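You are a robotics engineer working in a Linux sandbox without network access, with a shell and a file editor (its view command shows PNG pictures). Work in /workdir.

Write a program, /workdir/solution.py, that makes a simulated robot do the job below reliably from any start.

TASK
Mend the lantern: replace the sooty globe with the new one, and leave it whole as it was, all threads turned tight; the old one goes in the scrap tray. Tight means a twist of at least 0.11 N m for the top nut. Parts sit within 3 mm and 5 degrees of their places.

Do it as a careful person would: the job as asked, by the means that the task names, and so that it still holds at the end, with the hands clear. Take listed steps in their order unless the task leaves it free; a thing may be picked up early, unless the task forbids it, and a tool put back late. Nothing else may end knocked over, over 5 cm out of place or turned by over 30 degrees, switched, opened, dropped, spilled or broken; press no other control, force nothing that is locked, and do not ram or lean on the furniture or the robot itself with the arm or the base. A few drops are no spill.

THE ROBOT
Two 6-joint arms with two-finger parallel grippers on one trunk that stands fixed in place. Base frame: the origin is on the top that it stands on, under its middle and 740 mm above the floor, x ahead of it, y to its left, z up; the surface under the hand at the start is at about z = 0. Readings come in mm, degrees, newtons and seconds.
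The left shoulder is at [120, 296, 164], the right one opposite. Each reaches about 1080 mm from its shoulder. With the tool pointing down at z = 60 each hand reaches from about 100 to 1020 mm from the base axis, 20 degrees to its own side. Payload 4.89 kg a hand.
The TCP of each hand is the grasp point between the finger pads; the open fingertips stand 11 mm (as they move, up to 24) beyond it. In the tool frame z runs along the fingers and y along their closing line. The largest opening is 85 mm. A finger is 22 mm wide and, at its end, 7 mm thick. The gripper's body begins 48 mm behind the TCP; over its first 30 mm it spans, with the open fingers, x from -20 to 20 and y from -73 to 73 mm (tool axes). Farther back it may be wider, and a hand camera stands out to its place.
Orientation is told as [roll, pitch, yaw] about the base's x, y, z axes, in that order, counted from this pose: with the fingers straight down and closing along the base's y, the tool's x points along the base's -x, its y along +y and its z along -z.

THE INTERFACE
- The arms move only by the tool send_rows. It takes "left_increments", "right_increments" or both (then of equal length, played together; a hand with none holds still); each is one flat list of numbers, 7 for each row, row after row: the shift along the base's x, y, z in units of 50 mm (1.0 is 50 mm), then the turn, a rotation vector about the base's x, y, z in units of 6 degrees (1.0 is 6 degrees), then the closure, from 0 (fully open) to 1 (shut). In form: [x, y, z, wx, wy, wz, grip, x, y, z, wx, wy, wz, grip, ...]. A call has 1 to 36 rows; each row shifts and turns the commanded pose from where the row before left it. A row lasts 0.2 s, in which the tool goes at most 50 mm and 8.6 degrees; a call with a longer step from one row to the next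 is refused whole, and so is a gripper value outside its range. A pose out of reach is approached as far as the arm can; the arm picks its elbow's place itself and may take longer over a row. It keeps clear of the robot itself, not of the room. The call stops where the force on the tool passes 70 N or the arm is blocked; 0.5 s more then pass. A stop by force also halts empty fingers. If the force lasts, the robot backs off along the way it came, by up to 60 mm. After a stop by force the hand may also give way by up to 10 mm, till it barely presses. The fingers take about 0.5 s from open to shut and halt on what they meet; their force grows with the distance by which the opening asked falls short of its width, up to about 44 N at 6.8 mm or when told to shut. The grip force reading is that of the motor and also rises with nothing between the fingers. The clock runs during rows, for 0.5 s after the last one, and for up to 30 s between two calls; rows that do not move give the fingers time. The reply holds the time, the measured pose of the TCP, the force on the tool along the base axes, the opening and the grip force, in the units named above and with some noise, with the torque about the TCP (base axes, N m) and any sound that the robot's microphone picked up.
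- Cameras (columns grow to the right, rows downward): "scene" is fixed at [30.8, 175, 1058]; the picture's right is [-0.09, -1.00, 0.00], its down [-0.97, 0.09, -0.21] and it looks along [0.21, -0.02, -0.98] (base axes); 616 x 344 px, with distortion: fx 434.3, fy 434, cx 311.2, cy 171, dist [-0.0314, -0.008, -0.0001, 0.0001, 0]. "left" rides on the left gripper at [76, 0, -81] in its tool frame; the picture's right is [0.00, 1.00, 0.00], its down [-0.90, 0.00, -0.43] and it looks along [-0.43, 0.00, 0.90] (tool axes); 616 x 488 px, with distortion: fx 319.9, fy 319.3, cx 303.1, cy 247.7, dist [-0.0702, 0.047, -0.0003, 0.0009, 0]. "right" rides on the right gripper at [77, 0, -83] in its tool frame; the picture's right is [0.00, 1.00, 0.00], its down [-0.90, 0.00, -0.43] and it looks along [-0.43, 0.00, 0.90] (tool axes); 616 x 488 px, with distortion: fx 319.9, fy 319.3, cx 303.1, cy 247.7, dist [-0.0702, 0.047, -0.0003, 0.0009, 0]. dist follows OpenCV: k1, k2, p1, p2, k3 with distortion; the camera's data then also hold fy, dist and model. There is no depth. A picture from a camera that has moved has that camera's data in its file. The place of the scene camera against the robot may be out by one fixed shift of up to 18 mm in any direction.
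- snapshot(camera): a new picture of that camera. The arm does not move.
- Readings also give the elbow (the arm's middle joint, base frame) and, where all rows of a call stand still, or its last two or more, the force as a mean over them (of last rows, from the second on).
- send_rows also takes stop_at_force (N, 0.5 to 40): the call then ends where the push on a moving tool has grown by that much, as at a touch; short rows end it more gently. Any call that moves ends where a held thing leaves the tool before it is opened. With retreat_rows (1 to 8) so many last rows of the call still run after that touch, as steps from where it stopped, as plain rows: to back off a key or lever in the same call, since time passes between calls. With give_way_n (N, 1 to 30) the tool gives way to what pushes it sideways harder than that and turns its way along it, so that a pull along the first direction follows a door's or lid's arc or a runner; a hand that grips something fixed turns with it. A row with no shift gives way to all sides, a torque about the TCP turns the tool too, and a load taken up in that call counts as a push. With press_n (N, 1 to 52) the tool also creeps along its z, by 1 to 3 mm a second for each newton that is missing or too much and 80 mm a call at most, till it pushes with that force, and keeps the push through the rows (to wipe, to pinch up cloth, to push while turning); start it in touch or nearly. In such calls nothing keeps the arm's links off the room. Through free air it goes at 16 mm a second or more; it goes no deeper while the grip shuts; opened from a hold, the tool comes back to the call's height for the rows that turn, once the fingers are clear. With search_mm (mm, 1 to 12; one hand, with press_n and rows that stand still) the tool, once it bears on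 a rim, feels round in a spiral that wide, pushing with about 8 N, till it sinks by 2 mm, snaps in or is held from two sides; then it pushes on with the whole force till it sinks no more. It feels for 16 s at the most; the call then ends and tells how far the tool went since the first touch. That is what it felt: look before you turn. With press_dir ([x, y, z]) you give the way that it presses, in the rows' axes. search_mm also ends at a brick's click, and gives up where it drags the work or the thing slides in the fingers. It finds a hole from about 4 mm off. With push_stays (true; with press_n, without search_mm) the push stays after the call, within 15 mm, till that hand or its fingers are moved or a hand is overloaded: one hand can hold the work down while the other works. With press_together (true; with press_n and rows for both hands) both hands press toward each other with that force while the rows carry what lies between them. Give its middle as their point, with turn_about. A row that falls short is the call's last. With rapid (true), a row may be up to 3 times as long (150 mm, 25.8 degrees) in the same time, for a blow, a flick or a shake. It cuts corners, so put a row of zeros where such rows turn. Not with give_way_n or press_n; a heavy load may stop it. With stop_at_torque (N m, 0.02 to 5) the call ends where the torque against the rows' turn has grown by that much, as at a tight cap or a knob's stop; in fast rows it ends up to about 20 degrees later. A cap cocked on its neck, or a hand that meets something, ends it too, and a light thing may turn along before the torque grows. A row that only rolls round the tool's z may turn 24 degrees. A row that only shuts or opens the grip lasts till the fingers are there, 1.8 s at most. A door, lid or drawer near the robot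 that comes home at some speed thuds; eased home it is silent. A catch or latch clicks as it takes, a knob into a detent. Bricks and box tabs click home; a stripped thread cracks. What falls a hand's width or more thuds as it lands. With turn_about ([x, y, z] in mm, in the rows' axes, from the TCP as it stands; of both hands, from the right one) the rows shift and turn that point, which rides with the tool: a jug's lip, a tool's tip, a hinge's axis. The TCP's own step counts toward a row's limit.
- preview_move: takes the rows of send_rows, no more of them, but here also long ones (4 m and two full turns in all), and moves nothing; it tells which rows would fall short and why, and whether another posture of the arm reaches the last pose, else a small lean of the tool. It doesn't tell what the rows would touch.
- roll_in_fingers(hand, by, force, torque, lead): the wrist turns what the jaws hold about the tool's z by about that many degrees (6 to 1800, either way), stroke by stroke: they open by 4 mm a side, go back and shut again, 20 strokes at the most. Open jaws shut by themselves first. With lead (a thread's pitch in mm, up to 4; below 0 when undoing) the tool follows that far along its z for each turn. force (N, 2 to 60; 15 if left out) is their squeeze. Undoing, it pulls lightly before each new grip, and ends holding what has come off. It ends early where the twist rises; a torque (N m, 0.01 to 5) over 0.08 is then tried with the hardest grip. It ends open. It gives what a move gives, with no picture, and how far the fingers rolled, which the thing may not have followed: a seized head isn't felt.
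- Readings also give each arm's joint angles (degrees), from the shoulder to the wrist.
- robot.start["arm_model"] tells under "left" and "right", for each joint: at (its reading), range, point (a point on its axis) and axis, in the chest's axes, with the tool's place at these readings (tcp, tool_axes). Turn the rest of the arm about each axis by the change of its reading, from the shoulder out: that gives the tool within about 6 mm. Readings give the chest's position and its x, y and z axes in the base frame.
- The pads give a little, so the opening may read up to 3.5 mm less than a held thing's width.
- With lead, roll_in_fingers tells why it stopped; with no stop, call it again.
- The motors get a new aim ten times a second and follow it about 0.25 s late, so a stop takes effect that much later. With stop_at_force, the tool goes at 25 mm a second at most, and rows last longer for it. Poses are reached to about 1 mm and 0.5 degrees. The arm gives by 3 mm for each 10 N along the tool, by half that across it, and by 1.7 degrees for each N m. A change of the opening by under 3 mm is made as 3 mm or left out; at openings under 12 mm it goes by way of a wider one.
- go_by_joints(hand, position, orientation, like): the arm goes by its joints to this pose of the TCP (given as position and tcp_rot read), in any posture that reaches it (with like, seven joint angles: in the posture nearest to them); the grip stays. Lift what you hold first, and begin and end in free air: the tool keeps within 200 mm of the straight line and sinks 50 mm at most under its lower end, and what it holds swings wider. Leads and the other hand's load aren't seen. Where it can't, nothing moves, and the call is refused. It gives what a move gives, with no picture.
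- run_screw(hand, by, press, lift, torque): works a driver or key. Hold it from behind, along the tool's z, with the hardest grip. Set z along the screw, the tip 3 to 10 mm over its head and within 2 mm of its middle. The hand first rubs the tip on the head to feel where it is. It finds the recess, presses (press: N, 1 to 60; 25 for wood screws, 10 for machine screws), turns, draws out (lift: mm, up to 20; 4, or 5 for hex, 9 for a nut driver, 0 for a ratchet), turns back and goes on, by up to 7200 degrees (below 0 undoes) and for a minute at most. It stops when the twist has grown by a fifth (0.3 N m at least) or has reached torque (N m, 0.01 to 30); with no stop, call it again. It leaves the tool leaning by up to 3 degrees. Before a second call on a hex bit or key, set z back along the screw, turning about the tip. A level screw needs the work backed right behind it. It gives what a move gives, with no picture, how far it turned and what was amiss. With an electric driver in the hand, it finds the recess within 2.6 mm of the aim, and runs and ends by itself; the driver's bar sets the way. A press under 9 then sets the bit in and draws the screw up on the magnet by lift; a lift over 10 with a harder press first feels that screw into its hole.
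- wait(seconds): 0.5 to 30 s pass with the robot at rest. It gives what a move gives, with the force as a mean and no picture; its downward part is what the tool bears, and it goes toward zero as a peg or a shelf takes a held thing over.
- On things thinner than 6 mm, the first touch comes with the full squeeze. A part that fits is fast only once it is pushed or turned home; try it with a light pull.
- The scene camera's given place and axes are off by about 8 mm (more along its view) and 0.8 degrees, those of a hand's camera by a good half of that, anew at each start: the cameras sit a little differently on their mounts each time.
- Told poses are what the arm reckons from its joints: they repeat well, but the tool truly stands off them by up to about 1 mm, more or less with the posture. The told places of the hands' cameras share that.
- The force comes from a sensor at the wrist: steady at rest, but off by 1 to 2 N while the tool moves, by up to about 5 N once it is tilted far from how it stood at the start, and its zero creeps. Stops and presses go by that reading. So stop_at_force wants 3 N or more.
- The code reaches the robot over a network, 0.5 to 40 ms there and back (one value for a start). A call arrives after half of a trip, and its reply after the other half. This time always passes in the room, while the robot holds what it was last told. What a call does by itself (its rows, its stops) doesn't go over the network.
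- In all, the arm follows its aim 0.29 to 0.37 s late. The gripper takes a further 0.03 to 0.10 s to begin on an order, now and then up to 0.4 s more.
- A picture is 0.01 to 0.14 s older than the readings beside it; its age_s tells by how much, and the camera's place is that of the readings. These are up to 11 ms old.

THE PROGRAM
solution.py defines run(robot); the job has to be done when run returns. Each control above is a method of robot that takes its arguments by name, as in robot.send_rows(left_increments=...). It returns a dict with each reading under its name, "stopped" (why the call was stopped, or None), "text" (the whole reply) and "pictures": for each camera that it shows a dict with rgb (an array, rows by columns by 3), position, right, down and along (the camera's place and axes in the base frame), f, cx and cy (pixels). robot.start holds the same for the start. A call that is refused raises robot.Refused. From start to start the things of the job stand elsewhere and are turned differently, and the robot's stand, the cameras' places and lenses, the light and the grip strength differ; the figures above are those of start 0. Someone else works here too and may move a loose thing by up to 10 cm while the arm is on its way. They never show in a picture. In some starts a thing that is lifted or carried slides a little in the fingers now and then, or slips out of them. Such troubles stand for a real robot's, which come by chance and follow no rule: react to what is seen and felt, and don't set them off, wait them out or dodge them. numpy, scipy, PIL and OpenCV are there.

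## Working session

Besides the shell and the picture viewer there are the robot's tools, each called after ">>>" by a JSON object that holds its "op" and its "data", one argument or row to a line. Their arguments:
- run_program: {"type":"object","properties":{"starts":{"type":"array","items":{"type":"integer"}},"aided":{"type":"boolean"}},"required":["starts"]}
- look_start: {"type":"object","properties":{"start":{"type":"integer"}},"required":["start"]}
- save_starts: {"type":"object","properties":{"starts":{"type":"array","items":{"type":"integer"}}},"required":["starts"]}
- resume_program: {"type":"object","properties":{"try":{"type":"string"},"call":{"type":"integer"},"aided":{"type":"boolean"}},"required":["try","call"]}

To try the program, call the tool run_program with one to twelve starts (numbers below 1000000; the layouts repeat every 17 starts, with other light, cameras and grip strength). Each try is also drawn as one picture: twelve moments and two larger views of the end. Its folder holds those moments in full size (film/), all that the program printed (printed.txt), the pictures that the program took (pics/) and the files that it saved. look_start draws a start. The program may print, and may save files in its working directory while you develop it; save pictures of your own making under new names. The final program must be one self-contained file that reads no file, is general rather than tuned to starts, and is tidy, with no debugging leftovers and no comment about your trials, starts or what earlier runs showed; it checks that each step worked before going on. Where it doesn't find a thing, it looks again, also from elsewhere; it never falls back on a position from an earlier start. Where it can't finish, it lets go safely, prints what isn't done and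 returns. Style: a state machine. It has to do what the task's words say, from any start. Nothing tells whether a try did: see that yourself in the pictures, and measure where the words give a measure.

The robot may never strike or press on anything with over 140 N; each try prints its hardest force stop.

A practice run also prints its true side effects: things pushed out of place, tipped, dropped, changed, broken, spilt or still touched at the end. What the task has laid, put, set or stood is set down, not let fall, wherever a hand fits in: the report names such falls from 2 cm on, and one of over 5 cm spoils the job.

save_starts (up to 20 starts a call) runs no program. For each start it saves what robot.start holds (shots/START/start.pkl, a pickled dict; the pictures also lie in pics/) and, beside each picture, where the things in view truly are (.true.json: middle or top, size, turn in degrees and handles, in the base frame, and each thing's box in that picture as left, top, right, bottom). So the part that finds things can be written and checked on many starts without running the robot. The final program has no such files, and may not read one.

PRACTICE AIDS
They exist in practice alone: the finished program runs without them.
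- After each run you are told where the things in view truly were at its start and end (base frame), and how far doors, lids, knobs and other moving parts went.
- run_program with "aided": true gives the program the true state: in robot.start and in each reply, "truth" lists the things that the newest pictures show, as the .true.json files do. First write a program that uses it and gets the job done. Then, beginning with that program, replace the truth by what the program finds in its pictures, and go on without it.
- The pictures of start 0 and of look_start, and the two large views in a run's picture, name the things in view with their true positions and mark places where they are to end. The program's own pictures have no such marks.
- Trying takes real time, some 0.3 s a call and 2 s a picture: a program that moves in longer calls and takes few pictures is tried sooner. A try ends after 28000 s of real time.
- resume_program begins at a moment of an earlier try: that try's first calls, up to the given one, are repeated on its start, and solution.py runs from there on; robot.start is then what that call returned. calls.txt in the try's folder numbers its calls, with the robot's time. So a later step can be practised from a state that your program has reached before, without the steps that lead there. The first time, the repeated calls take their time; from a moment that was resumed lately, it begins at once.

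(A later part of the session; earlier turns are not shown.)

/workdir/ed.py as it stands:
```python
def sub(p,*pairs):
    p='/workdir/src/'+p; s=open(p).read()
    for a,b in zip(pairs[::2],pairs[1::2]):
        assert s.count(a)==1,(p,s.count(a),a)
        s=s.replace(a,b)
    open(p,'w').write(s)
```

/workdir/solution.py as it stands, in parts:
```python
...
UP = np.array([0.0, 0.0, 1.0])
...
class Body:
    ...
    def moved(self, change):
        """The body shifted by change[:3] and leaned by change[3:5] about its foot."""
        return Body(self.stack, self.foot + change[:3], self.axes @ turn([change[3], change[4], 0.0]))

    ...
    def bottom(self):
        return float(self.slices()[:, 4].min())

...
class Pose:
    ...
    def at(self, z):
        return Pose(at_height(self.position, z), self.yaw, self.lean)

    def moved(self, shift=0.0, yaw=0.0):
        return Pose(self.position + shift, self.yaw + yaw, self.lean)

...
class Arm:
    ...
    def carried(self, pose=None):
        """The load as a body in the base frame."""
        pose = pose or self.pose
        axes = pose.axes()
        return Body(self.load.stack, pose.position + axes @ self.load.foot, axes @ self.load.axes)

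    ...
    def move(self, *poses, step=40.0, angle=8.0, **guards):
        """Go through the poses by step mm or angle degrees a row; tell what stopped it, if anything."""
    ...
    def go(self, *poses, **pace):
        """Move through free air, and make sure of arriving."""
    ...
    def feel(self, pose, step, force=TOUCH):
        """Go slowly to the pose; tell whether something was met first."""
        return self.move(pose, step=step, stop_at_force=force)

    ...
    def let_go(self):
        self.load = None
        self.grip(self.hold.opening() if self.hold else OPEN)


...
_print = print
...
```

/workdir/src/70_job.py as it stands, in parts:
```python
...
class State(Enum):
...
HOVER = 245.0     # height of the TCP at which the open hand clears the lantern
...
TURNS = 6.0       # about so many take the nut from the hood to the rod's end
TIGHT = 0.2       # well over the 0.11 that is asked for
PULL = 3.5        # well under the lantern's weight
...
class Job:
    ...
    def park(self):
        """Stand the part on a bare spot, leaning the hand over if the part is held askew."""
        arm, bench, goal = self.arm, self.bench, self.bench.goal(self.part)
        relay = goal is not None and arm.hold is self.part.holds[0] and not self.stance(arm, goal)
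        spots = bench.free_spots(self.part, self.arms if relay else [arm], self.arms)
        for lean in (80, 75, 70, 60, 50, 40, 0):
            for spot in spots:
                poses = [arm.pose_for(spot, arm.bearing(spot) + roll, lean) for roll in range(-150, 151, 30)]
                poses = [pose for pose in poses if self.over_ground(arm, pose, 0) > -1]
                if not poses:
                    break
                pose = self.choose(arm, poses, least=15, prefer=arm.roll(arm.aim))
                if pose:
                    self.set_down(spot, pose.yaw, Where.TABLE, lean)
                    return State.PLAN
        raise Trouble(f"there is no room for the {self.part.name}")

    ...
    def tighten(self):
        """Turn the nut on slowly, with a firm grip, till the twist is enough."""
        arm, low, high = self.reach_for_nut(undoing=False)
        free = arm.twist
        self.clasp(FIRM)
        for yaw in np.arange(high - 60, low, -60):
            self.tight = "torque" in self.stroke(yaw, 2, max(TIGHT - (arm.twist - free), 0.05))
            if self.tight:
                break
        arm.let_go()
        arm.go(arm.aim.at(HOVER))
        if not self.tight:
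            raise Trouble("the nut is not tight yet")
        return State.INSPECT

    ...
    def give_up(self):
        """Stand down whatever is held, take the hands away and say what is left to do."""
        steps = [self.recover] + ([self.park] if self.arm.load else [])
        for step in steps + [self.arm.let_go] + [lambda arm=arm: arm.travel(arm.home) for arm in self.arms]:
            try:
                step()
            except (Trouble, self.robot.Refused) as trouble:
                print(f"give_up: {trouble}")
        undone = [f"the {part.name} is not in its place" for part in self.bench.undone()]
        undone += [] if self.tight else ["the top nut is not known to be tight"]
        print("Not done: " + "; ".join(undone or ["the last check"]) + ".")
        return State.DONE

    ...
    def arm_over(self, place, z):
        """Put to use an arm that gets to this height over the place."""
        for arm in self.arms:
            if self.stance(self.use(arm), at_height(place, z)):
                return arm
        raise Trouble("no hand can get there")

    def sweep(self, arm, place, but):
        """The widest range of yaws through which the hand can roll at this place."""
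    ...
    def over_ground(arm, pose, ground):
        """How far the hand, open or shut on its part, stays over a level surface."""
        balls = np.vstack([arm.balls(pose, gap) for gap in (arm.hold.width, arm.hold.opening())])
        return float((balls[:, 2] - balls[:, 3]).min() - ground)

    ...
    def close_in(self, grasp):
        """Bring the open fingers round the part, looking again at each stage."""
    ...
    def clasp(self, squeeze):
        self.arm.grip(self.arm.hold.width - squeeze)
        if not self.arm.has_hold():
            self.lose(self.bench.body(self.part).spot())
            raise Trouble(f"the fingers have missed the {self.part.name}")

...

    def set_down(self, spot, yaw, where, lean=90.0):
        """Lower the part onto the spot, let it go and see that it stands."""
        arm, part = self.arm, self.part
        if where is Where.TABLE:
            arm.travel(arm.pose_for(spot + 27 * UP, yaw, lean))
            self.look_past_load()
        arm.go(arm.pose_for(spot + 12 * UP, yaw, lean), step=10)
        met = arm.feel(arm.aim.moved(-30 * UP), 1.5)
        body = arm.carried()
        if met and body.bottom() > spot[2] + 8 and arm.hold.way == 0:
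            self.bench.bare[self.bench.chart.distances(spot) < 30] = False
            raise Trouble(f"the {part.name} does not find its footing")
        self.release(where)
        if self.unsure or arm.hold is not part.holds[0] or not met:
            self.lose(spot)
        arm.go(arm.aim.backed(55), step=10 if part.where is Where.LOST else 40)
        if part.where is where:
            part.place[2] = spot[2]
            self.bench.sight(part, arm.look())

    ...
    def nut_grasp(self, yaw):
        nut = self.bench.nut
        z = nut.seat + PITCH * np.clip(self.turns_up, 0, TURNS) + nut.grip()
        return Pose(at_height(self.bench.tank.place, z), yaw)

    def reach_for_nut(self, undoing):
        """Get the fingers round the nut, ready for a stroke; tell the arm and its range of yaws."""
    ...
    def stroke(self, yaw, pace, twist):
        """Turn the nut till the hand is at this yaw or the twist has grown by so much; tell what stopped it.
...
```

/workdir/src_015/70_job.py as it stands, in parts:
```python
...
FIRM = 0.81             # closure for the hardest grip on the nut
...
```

```bash
cd /workdir && cat src/60_bench.py; python lg.py 041_start79 70 90 | cut -c1-200 | tail -22
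```

```text
# ---------------------------------------------------------------------------------------------
# What stands where

class Where(Enum):
    TABLE = auto()     # loose, anywhere
    LANTERN = auto()   # in its place on the lantern
    ROD = auto()       # round the lantern's rod, but not put there properly
    TRAY = auto()
    HAND = auto()
    LOST = auto()


@dataclass(eq=False)
class Thing:
    name: str
    shape: Shape
    where: Where
    seat: float = 0.0       # height of its foot on the lantern
    holds: list = ()        # the first is the usual one, from its top
    fallen: Shape = None
    rests: tuple = ()       # the tilts at which it can come to rest after a fall
    place: np.ndarray = None
    axes: np.ndarray = None   # None while it stands upright

    def grip(self):
        """The height of the TCP over its foot in the usual hold."""
        return self.holds[0].height + self.holds[0].back

    def shape_at(self, axes):
        return self.shape if axes is None or axes[2, 2] > 0.7 else self.fallen


NUT_HOLDS = [Hold(0, 11, 0, 16, 25), Hold(0, 12, 25, 18, 25), Hold(0, 13, 65, 18, 25), Hold(0, 12, 45, 20, 25),
             Hold(0, 13, 90, 17, 25), Hold(0, 8, 135, 20, 25), Hold(0, 8, 155, 18, 25), Hold(0, 12, 115, 18, 25),
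             Hold(0, 8, 180, 18, 25), Hold(0, 10, 90, 16, 20, pinch=True),
             *(Hold(0, 10, way, 16, 23, anyhow=True) for way in (0, 25, 40))]
HOOD_HOLDS = [Hold(0, 24, 0, 15.5, 41), Hold(0, 29, 25, 14, 41), Hold(44, 4.8, 126, 17, 3, pinch=True)]
GLOBE_HOLDS = [Hold(0, 52, 0, 16, 57), *(Hold(0, 40, way, 2, 57) for way in (90, 65, 115)),
               *(Hold(0, 50, way, 8, 57) for way in (25, 45)), Hold(0, 58, 90, 2, 57), Hold(0, 12, 90, 2, 57),
               Hold(25, 35, 90, 8, 70, pinch=True)]

ROD_TOP = TANK.height
TALLEST = 270.0
LEEWAY = 27.0              # more than a part can slide down in the fingers and still be held
MAST = np.array(           # upright columns (x, y, radius, top) that cover the camera mast
    [(0, 0, 50, 45), (-15, 0, 28, 900), (57, 17, 10, 132), (57, -17, 10, 132)]
    + [(x, 0, 27, 132) for x in range(-85, 41, 25)], float)


class Bench:
    """The robot's knowledge of the table."""

    def __init__(self):
        self.tank = Thing("lantern", TANK, Where.TABLE)
        self.old = Thing("sooty globe", SOOTY_GLOBE, Where.LANTERN, 84, GLOBE_HOLDS, FALLEN_SOOTY_GLOBE, (90,))
        self.new = Thing("new globe", GLOBE, Where.TABLE, 84, GLOBE_HOLDS, FALLEN_GLOBE, (90,))
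        self.hood = Thing("hood", HOOD, Where.LANTERN, 145, HOOD_HOLDS, FALLEN_HOOD, (135, 180))
        self.nut = Thing("top nut", NUT, Where.LANTERN, 184, NUT_HOLDS, FALLEN_NUT, (90, 180))
        self.parts = [self.old, self.new, self.hood, self.nut]
        self.tray, self.tray_turn = None, 0
        self.chart = Chart(WORK_AREA, 5.0)
        self.bare = None
        self.strangers = np.zeros((0, 4))

    def that_are(self, *wheres):
        return [thing for thing in [self.tank] + self.parts if thing.where in wheres]

    def standing(self):
        return [thing for thing in self.that_are(Where.TABLE, Where.ROD, Where.TRAY) if thing.place is not None]

    def stack(self, thing):
        riders = self.that_are(Where.LANTERN) if thing is self.tank else []
        return [(thing.shape_at(thing.axes), 0)] + [(part.shape, part.seat) for part in riders]

    def body(self, thing):
        if thing.where is Where.LANTERN:
            return Body([(thing.shape, 0)], self.tank.place + thing.seat * UP)
        return Body(self.stack(thing), thing.place, np.eye(3) if thing.axes is None else thing.axes)

    def bearer(self, part):
        """The thing whose place tells where the part is."""
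        return self.tank if part.where is Where.LANTERN else part

    def together(self, thing):
        """The thing and what it is threaded on."""
        return [thing, self.tank] if thing.where in (Where.LANTERN, Where.ROD) else [thing]

    def alone(self, thing, view):
        """The view, blind to the other things."""
        return view.without([self.body(other) for other in self.standing() if other not in self.together(thing)])

    def in_tray(self, place, margin):
        offset = (place - self.tray) @ turn(self.tray_turn * UP)
        return bool((np.abs(offset[:2]) < TRAY_SIZE[:2] / 2 - margin).all())

    # The order of work

    def undone(self):
        """The parts that are not yet in their places, in the order in which they go there."""
        return [part for part in self.parts if part.where is not (Where.TRAY if part is self.old else Where.LANTERN)]

    def next_part(self):
        """The part that is due, or else the topmost one in its way."""
        due, threaded = self.undone()[0], self.that_are(Where.LANTERN, Where.ROD)
        if due is self.old and due not in threaded:
            return due
        return ([due] + [part for part in self.parts[self.parts.index(due):] if part in threaded])[-1]

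    def goal(self, part):
        """Where the TCP has to take the part; None for a part that is only to be put aside."""
        if part is self.old:
            return at_height(self.tray, TRAY_FLOOR + part.grip())
        return at_height(self.tank.place, part.seat + part.grip()) if self.undone()[0] is part else None

    # Finding things

    def follow(self, thing, view, least):
        """Find the thing near its last place; tell how far it is from there, or None."""
        view, known = self.alone(thing, view), self.body(thing)
        if sum(len(edge[1]) for edge in outline(known, view)) < 15:   # it is hidden from here
            return 0.0
        body = fit(known, [view])
        if body.support < SURE and thing.axes is None and thing.where is not Where.ROD:
            found = candidates(view, body.stack, area_round(thing.place, 200), thing.place[2])
            bodies = [body] + [fit(replace(known, foot=place), [view]) for place, _ in found]
            body = max(bodies, key=lambda b: b.support)
        if body.support < least:
            return None
        thing.place = body.foot
        return apart(body.foot, known.foot)

    def sight(self, thing, view):
        shift = self.follow(thing, view, LIKELY if thing.axes is None else 0.2)
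        if shift is None:
            if thing is not self.tank:
                thing.where = Where.LOST
            raise Trouble(f"the {thing.name} is not as it was")
        return shift

    def glance(self, view, but):
        """Keep up with any other loose part that has been moved."""
        for part in self.parts:
            if part.where is Where.TABLE and part is not but:
                self.follow(part, view, 0.75)

    def sight_tray(self, view):
        place, score, angle = find_tray(view, area_round(self.tray, 260))
        note("tray", place, score, angle)
        if score < 0.6:
            raise Trouble("the tray is not where it was")
        shift, self.tray, self.tray_turn = apart(place, self.tray), place, angle
        return shift

    def search(self, thing, views):
        """Find the thing standing anywhere on the table; tell whether that worked."""
        doubt, stack, sightings = np.array([30.0, 30.0, 6.0, 0.0, 0.0]), self.stack(thing), []
        for view in views:
            view = self.alone(thing, view)
            bodies = [fit(Body(stack, place), [view], doubt, (9, 6, 4, 3, 2, 2))
                      for place, _ in candidates(view, stack, WORK_AREA)]
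            best = max(bodies, key=lambda body: body.support, default=None)
            if best and best.support > LIKELY:
                sightings.append((at_height(best.foot, 0), best.support))
        for place, weight in gather(sightings)[:1]:
            if weight > SURE:
                thing.place = place
                return True
        return False

    def search_tray(self, views):
        sightings = [found for found in (find_tray(view, WORK_AREA) for view in views) if found[1] > 0.8]
        for place, weight in gather([found[:2] for found in sightings])[:1]:
            if weight > 0.85:
                self.tray, self.tray_turn = place, min(sightings, key=lambda found: apart(found[0], place))[2]
                return True
        return False

    def glimpses(self, part, views, area):
        """Places on the table that show the colours and the outline of a lost part, the likeliest first."""
        sightings = []
        for view in views:
            view = self.alone(part, view)
            marks = [found for shape in (part.shape, part.fallen) for found in candidates(view, [(shape, 0)], area)]
            for place, _ in gather(marks):
                for body in try_guesses(list(self.guesses(part, place)), view)[:1]:
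                    sightings.append((body.spot(), body.support ** 3))
        note("glimpses", [(place[:2].round(), round(weight, 2)) for place, weight in gather(sightings)[:5]])
        return [place for place, weight in gather(sightings)
                if weight > 0.1 and self.bare[self.chart.distances(place) < 110].any()]

    def guesses(self, part, place):
        """The ways in which a part may have come to rest at this place."""
        on_rod, floor = part.where is Where.ROD, TRAY_FLOOR if self.in_tray(place, 0) else 0
        for tilt in (0, *((20,) if on_rod else part.rests)):
            for azimuth in range(0, 360, 60 if on_rod else 30) if tilt % 180 else [0]:
                axes = turn(azimuth * UP) @ turn([0, tilt, 0])
                body = Body([(part.shape_at(axes), 0)], np.zeros(3), axes)
                for level in (part.seat, part.seat + 8, min(part.seat + 30, ROD_TOP)) if on_rod else [floor]:
                    yield replace(body, foot=at_height(place, level) - body.spot())

    def map_table(self, views):
        """Note where the top is bare; whatever else stands ahead of the robot counts as tall."""
        self.bare = bare_wood(views, self.chart)
        strange = ~self.bare & (self.chart.places[..., 0] > 170) & (self.chart.distances(self.tray) > 115)
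        for thing in self.standing():
            strange &= self.chart.distances(thing.place) > thing.shape.radius + 30
        strange = cv2.morphologyEx(strange.astype(np.uint8), cv2.MORPH_OPEN, np.ones((5, 5), np.uint8))
        rim = self.chart.places[cv2.morphologyEx(strange, cv2.MORPH_GRADIENT, np.ones((2, 2), np.uint8)) > 0][::2]
        self.strangers = np.column_stack([rim[:, :2], np.full((len(rim), 2), (5.0, TALLEST))])

    # Room to work in

    def columns(self, but=()):
        """Upright columns (x, y, radius, top) that cover all but these things."""
        columns = [MAST, self.strangers] + [self.body(t).slices()[:, :4] for t in self.standing() if t not in but]
        if self.tank.place is not None and self.tank not in but:
            columns.append([*self.tank.place[:2], *VALVE])
        if self.tray is not None:
            rim = np.array([(a, b, 0) for a in np.linspace(-1, 1, 13) for b in (-1, 1)])
            rim = self.tray + np.vstack([rim, rim[:, [1, 0, 2]]]) * TRAY_SIZE / 2 @ turn(-self.tray_turn * UP)
            columns.append(np.column_stack([rim[:, :2], np.full((len(rim), 2), (7.0, TRAY_SIZE[2]))]))
        return np.vstack(columns)

    def clearance(self, balls, but=()):
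        columns = self.columns(but)
        level = np.linalg.norm(balls[:, None, :2] - columns[:, :2], axis=-1) - columns[:, 2]
        above = balls[:, 2:3] - columns[:, 3]
        gaps = np.where(above > 0, np.hypot(np.maximum(level, 0), above), level)
        return float((gaps - balls[:, 3:]).min())

    def headroom(self, balls, load):
        """How far a hand and its load have to be raised to pass well clear of the table and all on it."""
        columns, slices = self.columns(), load.slices()
        places = np.vstack([balls[:, :2], slices[:, :2]])
        radii = np.append(balls[:, 3], slices[:, 2])
        bottoms = np.append(balls[:, 2] - balls[:, 3], slices[:, 4])
        level = np.linalg.norm(places[:, None] - columns[:, :2], axis=-1) - columns[:, 2] - radii[:, None]
        return float((np.where(level < 25, columns[:, 3], 0).max(axis=1) + LEEWAY - bottoms).max())

    def free_spots(self, part, users, arms):
        """Bare places with room round them, in the users' reach and crowded by no arm; the best first."""
        chart = self.chart
        room = cv2.distanceTransform(np.pad(self.bare, 1).astype(np.uint8), cv2.DIST_L2, 5)[1:-1, 1:-1] * chart.cell
        for x, y, radius, top in self.columns():
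            if top != TALLEST:
                room = np.minimum(room, chart.distances((x, y)) - radius - 0.1 * min(top, 300))
        score = np.minimum(room, 110) - 0.1 * chart.distances(self.tank.place) + 200
        score[room < part.shape.radius + 25] = 0
        for arm in arms:
            reach = chart.distances(arm.base)
            score[(reach < 330) | (reach > (640 if arm in users else np.inf))] = 0
        return [place for place, _ in chart.peaks(score, 12, 0.0, 60)]


70 unscrew../draw_clear/feel l x3 {saf: 4.5} [273.4,1.3,225.2] [-0.1,0.4,103.6] F[0.4,-0.6,-0.7] T-0.02 g25.2/17.4
71 unscrew..past_load SNAP tank[273,2,97]y-154t0 hood[273,2,165]y-154t0 nut[273,2,210]y-130t0
 * look_past_load v1 1 12 [273.18 1.18 202.08] d [0.12 0.06 3.88] lean [-0.01 0.01] sup 0.69
 * look_past_load v1 1 12 [273.17 1.19 202.06] d [ 0.11 0.07 11.86] lean [-0.01 0.01] sup 0.67
 * look_past_load v1 1 12 [273.03 1.14 187.22] d [-0.03 0.02 5.02] lean [-0.01 -0.01] sup 0.16
 * PRINT park: there is no room for the top nut
 * PRINT park: there is no room for the top nut
 * PRINT park: there is no room for the top nut
 * PRINT park: there is no room for the top nut
 * PRINT park: there is no room for the top nut
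 * PRINT park: there is no room for the top nut
 * PRINT park: there is no room for the top nut
 * PRINT give_up: there is no room for the top nut
72 157.0 give_up/let_go/grip l x2 [273.6,1.5,226.1] [-0.1,0.4,103.6] F[0.4,-0.7,-0.2] T-0.01 g85.3/0.1
73 158.6 give_up/travel/rise l x5 [273.4,1.4,318.5] [-0.3,-0.2,103.6] F[0.4,-0.4,-0.4] T0.0 g85.3/0.0
74 163.0 give_up/tr l x19 [369.7,439.8,398.9] [0.0,-0.3,0.2] F[0.5,-0.9,-0.1] T-0.01 g85.3/0.0
 * PRINT Not done: the sooty globe is not in its place; the new globe is not in its place; the top nut is not in its place; the top nut is not known to be tight.
```

```bash
cd /workdir && cat offl.py | head -40; cat exp_tw.py | head -50; cat build.sh
```

```text
from dev import *
import time
def note(*a): print('   ',*a)
for f in ('50_arm.py','60_bench.py'): exec(compile(open('/workdir/src/'+f).read(),f,'exec'))
NAMES={'lantern tank':'tank','new globe':'new','lantern hood':'hood','top nut':'nut','sooty globe':'old'}
def bench_at(t,n,lost):
    """a bench with all but the lost part at their last true places"""
    b=Bench(); b.bare=np.ones(b.chart.places.shape[:2],bool); last={}
    for k in sorted(t.snaps):
        if k>n+12: break
        for x in t.snaps[k]['truth'] or []:
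            if 'centre' in x: last[x['name']]=x
    b.tray=at_height(last['scrap tray']['centre'],0); b.tray_turn=last['scrap tray']['yaw']
    b.tank.place=at_height(last['lantern tank']['centre'],0)
    for name,attr in NAMES.items():
        p=getattr(b,attr)
        if attr=='tank' or name not in last: continue
        c=np.array(last[name]['centre'])
        if attr==lost: p.where=Where.LOST; print('truth',c,last[name]['tilt'])
        elif apart(c,b.tank.place)<5: p.where=Where.LANTERN
        else: p.where=Where.TABLE; p.place=at_height(c,0)
    return b,getattr(b,lost)
def mounts(t):
    m={}
    for l in open(t.dir+'/log.txt'):
        if ' SNAP ' in l: cam=l.split(' SNAP ')[1].split()[0]
        if 'EXAMINED' in l: m[cam]=np.array(l.rsplit('[',1)[1].strip().rstrip(']').split(),float)
    return m
def crop(t,n,m,name='top nut',rad=12.4,size=200):
    d=t.d(n); x=[x for x in d['truth'] if x['name']==name][0]
    v=t.view(n,m); c=np.array(x['centre']); p=v.project(c); r=1.5*np.linalg.norm(v.project(c+v.camera()[1][:,0]*rad)-p)
    s=size/(2*r); M=np.array([[-s,0,size/2+s*p[0]],[0,-s,size/2+s*p[1]]])
    im=cv2.warpAffine(d['pic']['rgb'][:,:,::-1].copy(),M,(size,size),flags=cv2.INTER_CUBIC)
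    cv2.putText(im,f"{n} t{x['tilt']} z{d['pos'][2]:.0f}",(3,14),0,0.5,(255,255,255),1); return im


class Tw(Job):
    def truth(self):
        r = self.robot.snapshot(camera=self.arm.side)
        g = lambda n: [t for t in r["truth"] if n in t["name"]][0]
        return g("tank")["yaw"], g("nut")["yaw"], np.array(g("nut")["centre"])
    def unscrew(self):
        self.part, place = self.bench.nut, self.nut_grasp(0).position
        arm = self.arm_over(place, place[2]); arm.hold = self.part.holds[0]
        low, high = self.sweep(arm, place, [self.bench.tank])
        self.close_in(self.nut_grasp((low + high) / 2))
        t0, n0, _ = self.truth(); free = arm.twist
        self.clasp(FIRM); a = arm.squeeze
        arm.grip(0.0); _print("grip", a, arm.squeeze, arm.gap)
        w = lambda x: (x + 180) % 360 - 180
        for step, count, kw in ((4, 8, dict(press_n=3)), (-4, 16, {})):
            out = []
            for i in range(count):
                arm.move(arm.aim.moved(yaw=step), angle=2, **kw)
                t, n, c = self.truth()
                out.append(f"{w(n - t - n0 + t0):.0f}/{w(t - t0):.0f}:{100 * (arm.twist - free):.0f}")
            _print(*out, "z", arm.pose.position[2], "off", round(apart(c, arm.pose.position), 1), arm.force)
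        arm.let_go(); arm.go(arm.aim.at(HOVER))
        return State.DONE
Job = Tw
#!/bin/bash
cd /workdir
if [ "$1" = final ]; then cat src/[1-7]*.py | grep -v '^ *note(' > solution.py; else cat src/[1-9]*.py > solution.py; fi
python -c "import ast;ast.parse(open('solution.py').read())" && wc -l solution.py
```

```bash
cd /workdir && python - <<'EOF'
from ed import sub
sub('70_job.py', "if self.over_ground(arm, pose, 0) > -1]", "if self.over_ground(arm, pose, 0) > (-1 if lean else -8)]")
EOF
cat > exp_tw2.py <<'EOF'


class Tw(Job):
    def truth(self):
        r = self.robot.snapshot(camera=self.arm.side)
        g = lambda n: [t for t in r["truth"] if n in t["name"]][0]
        return g("tank")["yaw"], g("nut")["yaw"]
    def unscrew(self):
        self.part, place = self.bench.nut, self.nut_grasp(0).position
        arm = self.arm_over(place, place[2]); arm.hold = self.part.holds[0]
        low, high = self.sweep(arm, place, [self.bench.tank]); mid = (low + high) / 2
        self.close_in(self.nut_grasp(mid))
        t0, n0 = self.truth(); free = arm.twist
        w = lambda x: (x + 180) % 360 - 180
        for variant in "ABC":
            self.clasp(FIRM); self.stroke(mid + 50, 4, 0.5)
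            self.turns_up = 0
            arm.let_go(); arm.go(arm.aim.at(HOVER)); self.close_in(self.nut_grasp(mid + 50)); self.clasp(FIRM)
            t1, n = self.truth(); out = [variant, f"g{arm.squeeze:.0f} from {w(n - t1 - n0 + t0):.0f}"]
            def tell(tag=""):
                t, n = self.truth()
                out.append(f"{tag}{w(n - t - n0 + t0):.0f}/{w(t - t1):.0f}:{100 * (arm.twist - free):.0f}")
            s = self.stroke(mid - 30, 2, max(TIGHT - (arm.twist - free), 0.05)); tell("S" if s else "N")
            for i in range(4):
                if variant == "A": self.stroke(arm.aim.yaw - 6, 2, 0.6)
                if variant == "B": arm.move(arm.aim.moved(yaw=-6), angle=2, press_n=4)
                if variant == "C": arm.move(arm.aim.moved(yaw=-6), angle=2)
                tell()
            z = arm.pose.position[2]
            arm.let_go(); tell("open "); _print(*out, "z", z)
            self.turns_up = 0
            arm.go(arm.aim.at(HOVER)); self.close_in(self.nut_grasp(mid))
        arm.go(arm.aim.at(HOVER))
        return State.DONE
Job = Tw
EOF
./build.sh && cat exp_tw2.py >> solution.py
```

```text
1820 solution.py
```

>>> {"op": "run_program", "data": {
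  "starts": [77,49,59,44,51,78],
  "aided": true
}}

```text
start 77: the program ran to its end; ended at 182 s after 141 calls; force stops 0; side effects: none; picture: runs/042_start77/film.png
truly, at the start (base frame, mm): lantern tank middle [230.0, 111.0, 97.0], turned -146.0 degrees; new globe middle [103.0, 162.0, 35.0], turned 62.0 degrees; lantern hood middle [230.0, 111.0, 165.0], turned -146.0 degrees; top nut middle [230.0, 111.0, 194.0], turned -146.0 degrees; scrap tray top [445.0, 403.0, 4.0], turned -135.0 degrees
truly, at the end (base frame, mm): lantern tank middle [230.0, 112.0, 97.0], turned -148.0 degrees; new globe middle [103.0, 162.0, 35.0], turned 62.0 degrees; lantern hood middle [230.0, 111.0, 165.0], turned -148.0 degrees; top nut middle [230.0, 112.0, 194.0], turned -148.0 degrees; scrap tray middle [445.0, 403.0, 13.0], turned -135.0 degrees
A g19 from 50 S2/0:-12 -1/0:24 -1/0:19 -1/0:12 -1/0:6 open -1/0:1 z 209.2
B g23 from 49 S4/0:-9 1/-1:21 0/-1:24 0/-1:14 0/-1:10 open 0/-1:0 z 208.4
C g23 from 50 S3/0:-18 0/0:30 0/0:22 0/0:17 0/-1:11 open 0/-1:1 z 210.2
142 calls 393 s

start 49: the program ran to its end; ended at 168 s after 139 calls; force stops 0; side effects: none; picture: runs/042_start49/film.png
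truly, at the start (base frame, mm): lantern tank middle [193.0, 47.0, 97.0], turned -146.0 degrees; new globe middle [73.0, -87.0, 35.0], turned 46.0 degrees; lantern hood middle [193.0, 47.0, 165.0], turned -146.0 degrees; top nut middle [193.0, 47.0, 194.0], turned -146.0 degrees; sooty globe middle [193.0, 47.0, 119.0], turned -146.0 degrees; scrap tray top [304.0, 262.0, 4.0], turned -135.0 degrees; lantern leaflet middle [547.0, 22.0, 133.0], turned -152.0 degrees
truly, at the end (base frame, mm): lantern tank middle [192.0, 47.0, 97.0], turned -146.0 degrees; new globe middle [73.0, -87.0, 35.0], turned 46.0 degrees; lantern hood middle [192.0, 47.0, 165.0], turned -147.0 degrees; top nut middle [192.0, 47.0, 194.0], turned -147.0 degrees; sooty globe middle [192.0, 47.0, 119.0], turned -147.0 degrees; scrap tray top [304.0, 262.0, 4.0], turned -135.0 degrees; scrap tray middle [304.0, 262.0, 13.0], turned -135.0 degrees; lantern leaflet middle [547.0, 22.0, 133.0], turned -152.0 degrees
A g25 from 38 S4/0:-11 0/0:28 0/0:17 0/0:15 0/0:3 open 0/0:2 z 209.3
B g21 from 38 S5/0:-10 1/0:18 0/0:18 0/0:14 0/0:2 open 0/0:0 z 209.8
C g26 from 38 S3/0:-13 -1/0:30 -1/0:20 -1/0:14 -1/0:4 open -1/0:0 z 210.2
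140 calls 364 s

start 59: the program ran to its end; ended at 168 s after 143 calls; force stops 0; side effects: none; picture: runs/042_start59/film.png
truly, at the start (base frame, mm): lantern tank middle [216.0, 108.0, 97.0], turned -68.0 degrees; new globe middle [99.0, -43.0, 35.0], turned 29.0 degrees; lantern hood middle [216.0, 108.0, 165.0], turned -68.0 degrees; top nut middle [216.0, 108.0, 194.0], turned -68.0 degrees; scrap tray top [375.0, 332.0, 4.0], turned -135.0 degrees; lantern leaflet middle [572.0, 24.0, 133.0], turned -148.0 degrees; scrap tray middle [375.0, 332.0, 13.0], turned -135.0 degrees
truly, at the end (base frame, mm): lantern tank middle [212.0, 104.0, 97.0], turned -63.0 degrees; new globe middle [99.0, -43.0, 35.0], turned 29.0 degrees; lantern hood middle [212.0, 104.0, 165.0], turned -63.0 degrees; top nut middle [212.0, 104.0, 194.0], turned -63.0 degrees; scrap tray top [375.0, 332.0, 4.0], turned -135.0 degrees; scrap tray middle [375.0, 332.0, 13.0], turned -135.0 degrees; lantern leaflet middle [572.0, 24.0, 133.0], turned -148.0 degrees
A g19 from 26 S0/0:-8 0/0:15 0/0:12 0/0:7 0/0:0 open 0/0:-1 z 208.2
B g18 from 24 S0/-1:-4 0/-1:16 0/-1:10 0/-1:0 0/-1:6 open 0/-1:-2 z 208.4
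C g22 from 21 S3/-1:-16 0/-1:27 0/-1:14 0/-2:15 0/-2:6 open 0/-2:-1 z 210.9
144 calls 353 s

start 44: the program ran to its end; ended at 174 s after 141 calls; force stops 0; side effects: none; picture: runs/042_start44/film.png
truly, at the start (base frame, mm): lantern tank middle [131.0, -15.0, 97.0], turned -95.0 degrees; new globe middle [199.0, -178.0, 35.0], turned -23.0 degrees; lantern hood middle [131.0, -15.0, 165.0], turned -95.0 degrees; top nut middle [131.0, -15.0, 194.0], turned -95.0 degrees; sooty globe middle [131.0, -15.0, 119.0], turned -95.0 degrees; scrap tray top [191.0, 146.0, 4.0], turned 7.0 degrees
truly, at the end (base frame, mm): lantern tank middle [127.0, -15.0, 97.0], turned -92.0 degrees; new globe middle [199.0, -178.0, 35.0], turned -23.0 degrees; lantern hood middle [127.0, -16.0, 165.0], turned -92.0 degrees; top nut middle [127.0, -15.0, 194.0], turned -92.0 degrees; sooty globe middle [127.0, -16.0, 119.0], turned -92.0 degrees; scrap tray top [191.0, 146.0, 4.0], turned 7.0 degrees; scrap tray middle [191.0, 146.0, 13.0], turned 7.0 degrees
A g21 from 35 S0/0:-11 0/0:20 0/0:12 0/0:6 0/0:0 open 0/0:0 z 208.5
B g21 from 33 S6/0:-17 0/0:11 0/0:23 0/0:15 0/0:3 open 0/0:0 z 208.9
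C g21 from 31 S0/-1:-16 0/-1:21 0/-1:14 0/-1:9 0/-1:5 open 0/-1:0 z 210.3
142 calls 375 s

start 51: the program ran to its end; ended at 178 s after 144 calls; force stops 0; side effects: none; picture: runs/042_start51/film.png
truly, at the start (base frame, mm): lantern tank middle [203.0, 116.0, 97.0], turned -94.0 degrees; new globe middle [294.0, -84.0, 35.0], turned -116.0 degrees; lantern hood middle [203.0, 116.0, 165.0], turned -94.0 degrees; top nut middle [203.0, 116.0, 194.0], turned -94.0 degrees; sooty globe middle [203.0, 116.0, 119.0], turned -94.0 degrees; scrap tray top [280.0, 450.0, 4.0], turned -90.0 degrees; lantern leaflet middle [562.0, 295.0, 133.0], turned -74.0 degrees
truly, at the end (base frame, mm): lantern tank middle [204.0, 118.0, 97.0], turned -105.0 degrees; new globe middle [294.0, -84.0, 35.0], turned -116.0 degrees; lantern hood middle [204.0, 118.0, 165.0], turned -105.0 degrees; top nut middle [204.0, 118.0, 194.0], turned -105.0 degrees; scrap tray middle [280.0, 450.0, 13.0], turned -90.0 degrees; lantern leaflet middle [562.0, 295.0, 133.0], turned -74.0 degrees
A g36 from 51 S6/0:-17 2/0:2 0/0:2 0/0:25 0/0:18 open 0/0:3 z 209.8
B g34 from 50 S7/0:-3 1/0:20 0/0:45 0/-2:42 0/-2:31 open 0/-2:2 z 210.6
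C g42 from 49 S9/0:-16 4/0:23 0/0:32 -1/-4:32 0/-10:37 open 0/-10:2 z 211.0
145 calls 367 s

start 78: the program ran to its end; ended at 168 s after 144 calls; force stops 0; side effects: none; picture: runs/042_start78/film.png
truly, at the start (base frame, mm): lantern tank middle [131.0, -15.0, 97.0], turned -95.0 degrees; new globe middle [199.0, -178.0, 35.0], turned -23.0 degrees; lantern hood middle [131.0, -15.0, 165.0], turned -95.0 degrees; top nut middle [131.0, -15.0, 194.0], turned -95.0 degrees; scrap tray top [191.0, 146.0, 4.0], turned 7.0 degrees; lantern leaflet middle [517.0, 388.0, 133.0], turned -100.0 degrees
truly, at the end (base frame, mm): lantern tank middle [134.0, -12.0, 97.0], turned -104.0 degrees; new globe middle [199.0, -178.0, 35.0], turned -23.0 degrees; lantern hood middle [134.0, -12.0, 165.0], turned -105.0 degrees; top nut middle [134.0, -12.0, 194.0], turned -105.0 degrees; scrap tray top [191.0, 146.0, 4.0], turned 7.0 degrees; scrap tray middle [191.0, 146.0, 13.0], turned 7.0 degrees
A g28 from 33 S6/0:-12 1/0:17 0/0:19 0/0:22 0/0:14 open 0/0:0 z 209.8
B g28 from 30 S4/0:-13 -1/0:25 -1/0:24 0/-1:19 0/-1:9 open 0/-1:-3 z 210.1
C g35 from 30 S4/0:-13 0/0:29 0/-5:23 0/-10:8 -1/-15:24 open -1/-15:-1 z 211.3
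145 calls 367 s
```

```bash
cd /workdir && python - <<'EOF'
from ed import sub
sub('70_job.py', '''        """Turn the nut on slowly, with a firm grip, till the twist is enough."""
        arm, low, high = self.reach_for_nut(undoing=False)
        free = arm.twist
        self.clasp(FIRM)
        for yaw in np.arange(high - 60, low, -60):
            self.tight = "torque" in self.stroke(yaw, 2, max(TIGHT - (arm.twist - free), 0.05))
            if self.tight:
                break
''', '''        """With a firm grip, turn the nut by small steps till the twist at rest is enough, and then a little more."""
        arm, low, high = self.reach_for_nut(undoing=False)
        free = arm.twist
        self.clasp(FIRM)
        for yaw in np.arange(high - 6, low + 18, -6):
            self.stroke(yaw, 2, 0.5)
            self.tight = arm.twist - free > TIGHT
            if self.tight:
                self.stroke(yaw - 18, 2, 0.5)
                break
''', '''TIGHT = 0.2       # well over the 0.11 that is asked for''', '''TIGHT = 0.125     # the 0.11 that is asked for, and the sensor's noise''',
'''        steps = [self.recover] + ([self.park] if self.arm.load else [])
''', '''        steps = [self.recover] + ([self.park, self.lower] if self.arm.load else [])
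''',
'''    def set_down(self, spot, yaw, where, lean=90.0):
''', '''    def lower(self):
        """Bring whatever is still held straight down until it rests on something."""
        if self.arm.load:
            self.arm.feel(self.arm.aim.moved(-self.arm.carried().bottom() * UP), 4.0)

    def set_down(self, spot, yaw, where, lean=90.0):
''')
EOF
cat > exp_check.py <<'EOF'


class Checked(Job):
    """After the job: how far the nut still goes to its hard stop (under 14 degrees is tight)."""
    def truth(self):
        r = self.robot.snapshot(camera=self.arm.side)
        g = lambda n: [t for t in r["truth"] if n in t["name"]][0]
        return g("nut")["yaw"] - g("tank")["yaw"]
    def inspect(self):
        r = super().inspect()
        arm, low, high = self.reach_for_nut(undoing=False)
        a = self.truth(); self.clasp(FIRM); top = 0
        for i in range(6):
            self.stroke(arm.aim.yaw - 6, 2, 0.6); top = max(top, arm.twist)
        _print("LEFT", (a - self.truth() + 180) % 360 - 180, "peak", top, "grip", arm.squeeze)
        arm.let_go(); arm.go(arm.aim.at(HOVER))
        return r
Job = Checked
EOF
./build.sh && cat exp_check.py >> solution.py; grep -n "lean else" src/70_job.py
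```

```text
1827 solution.py
164:                poses = [pose for pose in poses if self.over_ground(arm, pose, 0) > (-1 if lean else -8)]
```

>>> {"op": "run_program", "data": {
  "starts": [79,77,49,52,59,64,44,51,78,35],
  "aided": true
}}

```text
start 79: the program ran to its end; ended at 509 s after 306 calls; force stops 0; side effects: none; picture: runs/043_start79/film.png
truly, at the start (base frame, mm): lantern tank middle [273.0, 1.0, 97.0], turned -154.0 degrees; new globe middle [102.0, 90.0, 35.0], turned 52.0 degrees; lantern hood middle [273.0, 1.0, 165.0], turned -154.0 degrees; top nut middle [273.0, 1.0, 194.0], turned -154.0 degrees; scrap tray top [375.0, 332.0, 4.0], turned -135.0 degrees; lantern leaflet middle [650.0, 211.0, 133.0], turned -149.0 degrees
truly, at the end (base frame, mm): lantern tank middle [273.0, 2.0, 97.0], turned -154.0 degrees; lantern hood middle [273.0, 2.0, 164.0], turned 168.0 degrees; top nut middle [273.0, 2.0, 194.0], turned -168.0 degrees; sooty globe middle [376.0, 332.0, 39.0], turned -112.0 degrees; scrap tray top [375.0, 332.0, 4.0], turned -135.0 degrees; scrap tray middle [375.0, 332.0, 13.0], turned -135.0 degrees
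The lantern is mended.
LEFT 10.0 peak 0.27 grip 30.8
307 calls 976 s

start 77: the program ran to its end; ended at 529 s after 305 calls; force stops 0; side effects: none; picture: runs/043_start77/film.png
truly, at the start (base frame, mm): lantern tank middle [230.0, 111.0, 97.0], turned -146.0 degrees; new globe middle [103.0, 162.0, 35.0], turned 62.0 degrees; lantern hood middle [230.0, 111.0, 165.0], turned -146.0 degrees; top nut middle [230.0, 111.0, 194.0], turned -146.0 degrees; scrap tray top [445.0, 403.0, 4.0], turned -135.0 degrees
truly, at the end (base frame, mm): lantern tank middle [231.0, 112.0, 97.0], turned -147.0 degrees; lantern hood middle [232.0, 112.0, 164.0], turned -144.0 degrees; top nut middle [231.0, 112.0, 194.0], turned -139.0 degrees; sooty globe middle [448.0, 402.0, 39.0], turned -115.0 degrees; scrap tray middle [445.0, 403.0, 13.0], turned -135.0 degrees
The lantern is mended.
LEFT 2.0 peak 0.2 grip 23.7
306 calls 1004 s

start 49: the program ran to its end; ended at 559 s after 331 calls; force stops 0; side effects: none; picture: runs/043_start49/film.png
truly, at the start (base frame, mm): lantern tank middle [193.0, 47.0, 97.0], turned -146.0 degrees; new globe middle [73.0, -87.0, 35.0], turned 46.0 degrees; lantern hood middle [193.0, 47.0, 165.0], turned -146.0 degrees; top nut middle [193.0, 47.0, 194.0], turned -146.0 degrees; sooty globe middle [193.0, 47.0, 119.0], turned -146.0 degrees; scrap tray top [304.0, 262.0, 4.0], turned -135.0 degrees; lantern leaflet middle [547.0, 22.0, 133.0], turned -152.0 degrees
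truly, at the end (base frame, mm): lantern tank middle [194.0, 47.0, 97.0], turned -146.0 degrees; new globe middle [194.0, 47.0, 119.0], turned 42.0 degrees; lantern hood middle [194.0, 47.0, 164.0], turned -146.0 degrees; top nut middle [194.0, 47.0, 194.0], turned 109.0 degrees; sooty globe middle [308.0, 260.0, 39.0], turned -120.0 degrees; scrap tray top [304.0, 262.0, 4.0], turned -135.0 degrees; scrap tray middle [304.0, 262.0, 13.0], turned -135.0 degrees; lantern leaflet middle [547.0, 22.0, 133.0], turned -152.0 degrees
The lantern is mended.
LEFT 2.0 peak 0.21 grip 24.9
332 calls 1024 s

start 52: the program ran to its end; ended at 538 s after 316 calls; force stops 0; side effects: none; picture: runs/043_start52/film.png
truly, at the start (base frame, mm): lantern tank middle [205.0, 12.0, 97.0], turned -112.0 degrees; new globe middle [341.0, -254.0, 35.0], turned -153.0 degrees; lantern hood middle [205.0, 12.0, 165.0], turned -112.0 degrees; top nut middle [205.0, 12.0, 194.0], turned -112.0 degrees; sooty globe middle [205.0, 12.0, 119.0], turned -112.0 degrees; scrap tray top [230.0, 300.0, 4.0], turned -90.0 degrees; lantern leaflet middle [582.0, 356.0, 133.0], turned -91.0 degrees
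truly, at the end (base frame, mm): lantern tank middle [208.0, 11.0, 97.0], turned -113.0 degrees; new globe middle [208.0, 12.0, 119.0], turned -149.0 degrees; lantern hood middle [208.0, 11.0, 164.0], turned -131.0 degrees; top nut middle [208.0, 11.0, 194.0], turned 142.0 degrees; sooty globe middle [228.0, 302.0, 39.0], turned -104.0 degrees; scrap tray top [230.0, 300.0, 4.0], turned -90.0 degrees; scrap tray middle [230.0, 300.0, 13.0], turned -90.0 degrees
The lantern is mended.
LEFT 0.0 peak 0.25 grip 27.8
317 calls 1020 s

start 59: the program ran to its end; ended at 578 s after 350 calls; force stops 0; side effects: none; picture: runs/043_start59/film.png
truly, at the start (base frame, mm): lantern tank middle [216.0, 108.0, 97.0], turned -68.0 degrees; new globe middle [99.0, -43.0, 35.0], turned 29.0 degrees; lantern hood middle [216.0, 108.0, 165.0], turned -68.0 degrees; top nut middle [216.0, 108.0, 194.0], turned -68.0 degrees; scrap tray top [375.0, 332.0, 4.0], turned -135.0 degrees; lantern leaflet middle [572.0, 24.0, 133.0], turned -148.0 degrees; scrap tray middle [375.0, 332.0, 13.0], turned -135.0 degrees
truly, at the end (base frame, mm): lantern tank middle [214.0, 106.0, 97.0], turned -65.0 degrees; lantern hood middle [214.0, 106.0, 164.0], turned -57.0 degrees; top nut middle [214.0, 106.0, 194.0], turned 141.0 degrees; sooty globe middle [378.0, 332.0, 39.0], turned -25.0 degrees; scrap tray top [375.0, 332.0, 4.0], turned -135.0 degrees; scrap tray middle [375.0, 332.0, 13.0], turned -135.0 degrees; lantern leaflet middle [572.0, 24.0, 133.0], turned -148.0 degrees
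take: the hood does not come free
The lantern is mended.
LEFT 0.0 peak 0.19 grip 17.9
351 calls 1059 s

start 64: the program ran to its end; ended at 514 s after 308 calls; force stops 0; side effects: none; picture: runs/043_start64/film.png
truly, at the start (base frame, mm): lantern tank middle [287.0, 135.0, 97.0], turned -73.0 degrees; new globe middle [49.0, 114.0, 35.0], turned -126.0 degrees; lantern hood middle [287.0, 135.0, 165.0], turned -73.0 degrees; top nut middle [287.0, 135.0, 194.0], turned -73.0 degrees; sooty globe middle [287.0, 135.0, 119.0], turned -73.0 degrees; scrap tray top [445.0, 403.0, 4.0], turned -135.0 degrees; lantern leaflet middle [679.0, 149.0, 133.0], turned -134.0 degrees
truly, at the end (base frame, mm): lantern tank middle [291.0, 138.0, 97.0], turned -76.0 degrees; new globe middle [291.0, 137.0, 119.0], turned -118.0 degrees; lantern hood middle [291.0, 137.0, 164.0], turned -74.0 degrees; top nut middle [291.0, 138.0, 194.0], turned 132.0 degrees; sooty globe middle [447.0, 401.0, 39.0], turned -57.0 degrees; scrap tray middle [445.0, 403.0, 13.0], turned -135.0 degrees; lantern leaflet middle [679.0, 149.0, 133.0], turned -134.0 degrees
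The lantern is mended.
LEFT 7.0 peak 0.29 grip 32.7
309 calls 975 s

start 44: the program ran to its end; ended at 668 s after 421 calls; force stops 0; side effects: none; picture: runs/043_start44/film.png
truly, at the start (base frame, mm): lantern tank middle [131.0, -15.0, 97.0], turned -95.0 degrees; new globe middle [199.0, -178.0, 35.0], turned -23.0 degrees; lantern hood middle [131.0, -15.0, 165.0], turned -95.0 degrees; top nut middle [131.0, -15.0, 194.0], turned -95.0 degrees; sooty globe middle [131.0, -15.0, 119.0], turned -95.0 degrees; scrap tray top [191.0, 146.0, 4.0], turned 7.0 degrees
truly, at the end (base frame, mm): lantern tank middle [131.0, -15.0, 97.0], turned -95.0 degrees; new globe middle [131.0, -15.0, 119.0], turned 53.0 degrees; lantern hood middle [131.0, -16.0, 164.0], turned -109.0 degrees; top nut middle [131.0, -15.0, 194.0], turned -151.0 degrees; sooty globe middle [188.0, 147.0, 39.0], turned -40.0 degrees; scrap tray top [191.0, 146.0, 4.0], turned 7.0 degrees; scrap tray middle [191.0, 146.0, 13.0], turned 7.0 degrees
seat: the part has slipped out of the right hand
seat: the part has slipped out of the left hand
The lantern is mended.
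LEFT 9.0 peak 0.27 grip 23.6
422 calls 1144 s

start 51: the program ran to its end; ended at 523 s after 306 calls; force stops 0; side effects: none; picture: runs/043_start51/film.png
truly, at the start (base frame, mm): lantern tank middle [203.0, 116.0, 97.0], turned -94.0 degrees; new globe middle [294.0, -84.0, 35.0], turned -116.0 degrees; lantern hood middle [203.0, 116.0, 165.0], turned -94.0 degrees; top nut middle [203.0, 116.0, 194.0], turned -94.0 degrees; sooty globe middle [203.0, 116.0, 119.0], turned -94.0 degrees; scrap tray top [280.0, 450.0, 4.0], turned -90.0 degrees; lantern leaflet middle [562.0, 295.0, 133.0], turned -74.0 degrees
truly, at the end (base frame, mm): lantern tank middle [205.0, 119.0, 97.0], turned -94.0 degrees; lantern hood middle [205.0, 119.0, 164.0], turned -124.0 degrees; top nut middle [205.0, 119.0, 194.0], turned -107.0 degrees; sooty globe middle [276.0, 450.0, 39.0], turned -59.0 degrees; scrap tray top [280.0, 450.0, 4.0], turned -90.0 degrees; scrap tray middle [280.0, 450.0, 13.0], turned -90.0 degrees; lantern leaflet middle [562.0, 295.0, 133.0], turned -74.0 degrees
The lantern is mended.
LEFT 1.0 peak 0.34 grip 42.6
307 calls 954 s

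start 78: the program ran to its end; ended at 546 s after 329 calls; force stops 0; side effects: none; picture: runs/043_start78/film.png
truly, at the start (base frame, mm): lantern tank middle [131.0, -15.0, 97.0], turned -95.0 degrees; new globe middle [199.0, -178.0, 35.0], turned -23.0 degrees; lantern hood middle [131.0, -15.0, 165.0], turned -95.0 degrees; top nut middle [131.0, -15.0, 194.0], turned -95.0 degrees; scrap tray top [191.0, 146.0, 4.0], turned 7.0 degrees; lantern leaflet middle [517.0, 388.0, 133.0], turned -100.0 degrees
truly, at the end (base frame, mm): lantern tank middle [133.0, -14.0, 97.0], turned -95.0 degrees; lantern hood middle [133.0, -14.0, 164.0], turned -103.0 degrees; top nut middle [133.0, -14.0, 194.0], turned -163.0 degrees; sooty globe middle [191.0, 146.0, 39.0], turned -39.0 degrees; scrap tray top [191.0, 146.0, 4.0], turned 7.0 degrees; scrap tray middle [191.0, 146.0, 13.0], turned 7.0 degrees
The lantern is mended.
LEFT 1.0 peak 0.24 grip 35.8
330 calls 1051 s

start 35: the program ran to its end; ended at 516 s after 307 calls; force stops 0; side effects: none; picture: runs/043_start35/film.png
truly, at the start (base frame, mm): lantern tank middle [205.0, 12.0, 97.0], turned -112.0 degrees; new globe middle [341.0, -254.0, 35.0], turned -153.0 degrees; lantern hood middle [205.0, 12.0, 165.0], turned -112.0 degrees; top nut middle [205.0, 12.0, 194.0], turned -112.0 degrees; scrap tray top [230.0, 300.0, 4.0], turned -90.0 degrees; lantern leaflet middle [582.0, 356.0, 133.0], turned -91.0 degrees
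truly, at the end (base frame, mm): lantern tank middle [208.0, 14.0, 97.0], turned -114.0 degrees; lantern hood middle [208.0, 14.0, 164.0], turned -97.0 degrees; top nut middle [208.0, 14.0, 194.0], turned -145.0 degrees; sooty globe middle [227.0, 300.0, 39.0], turned -107.0 degrees; scrap tray top [230.0, 300.0, 4.0], turned -90.0 degrees; scrap tray middle [230.0, 300.0, 13.0], turned -90.0 degrees
The lantern is mended.
LEFT 11.0 peak 0.44 grip 43.3
308 calls 918 s
```

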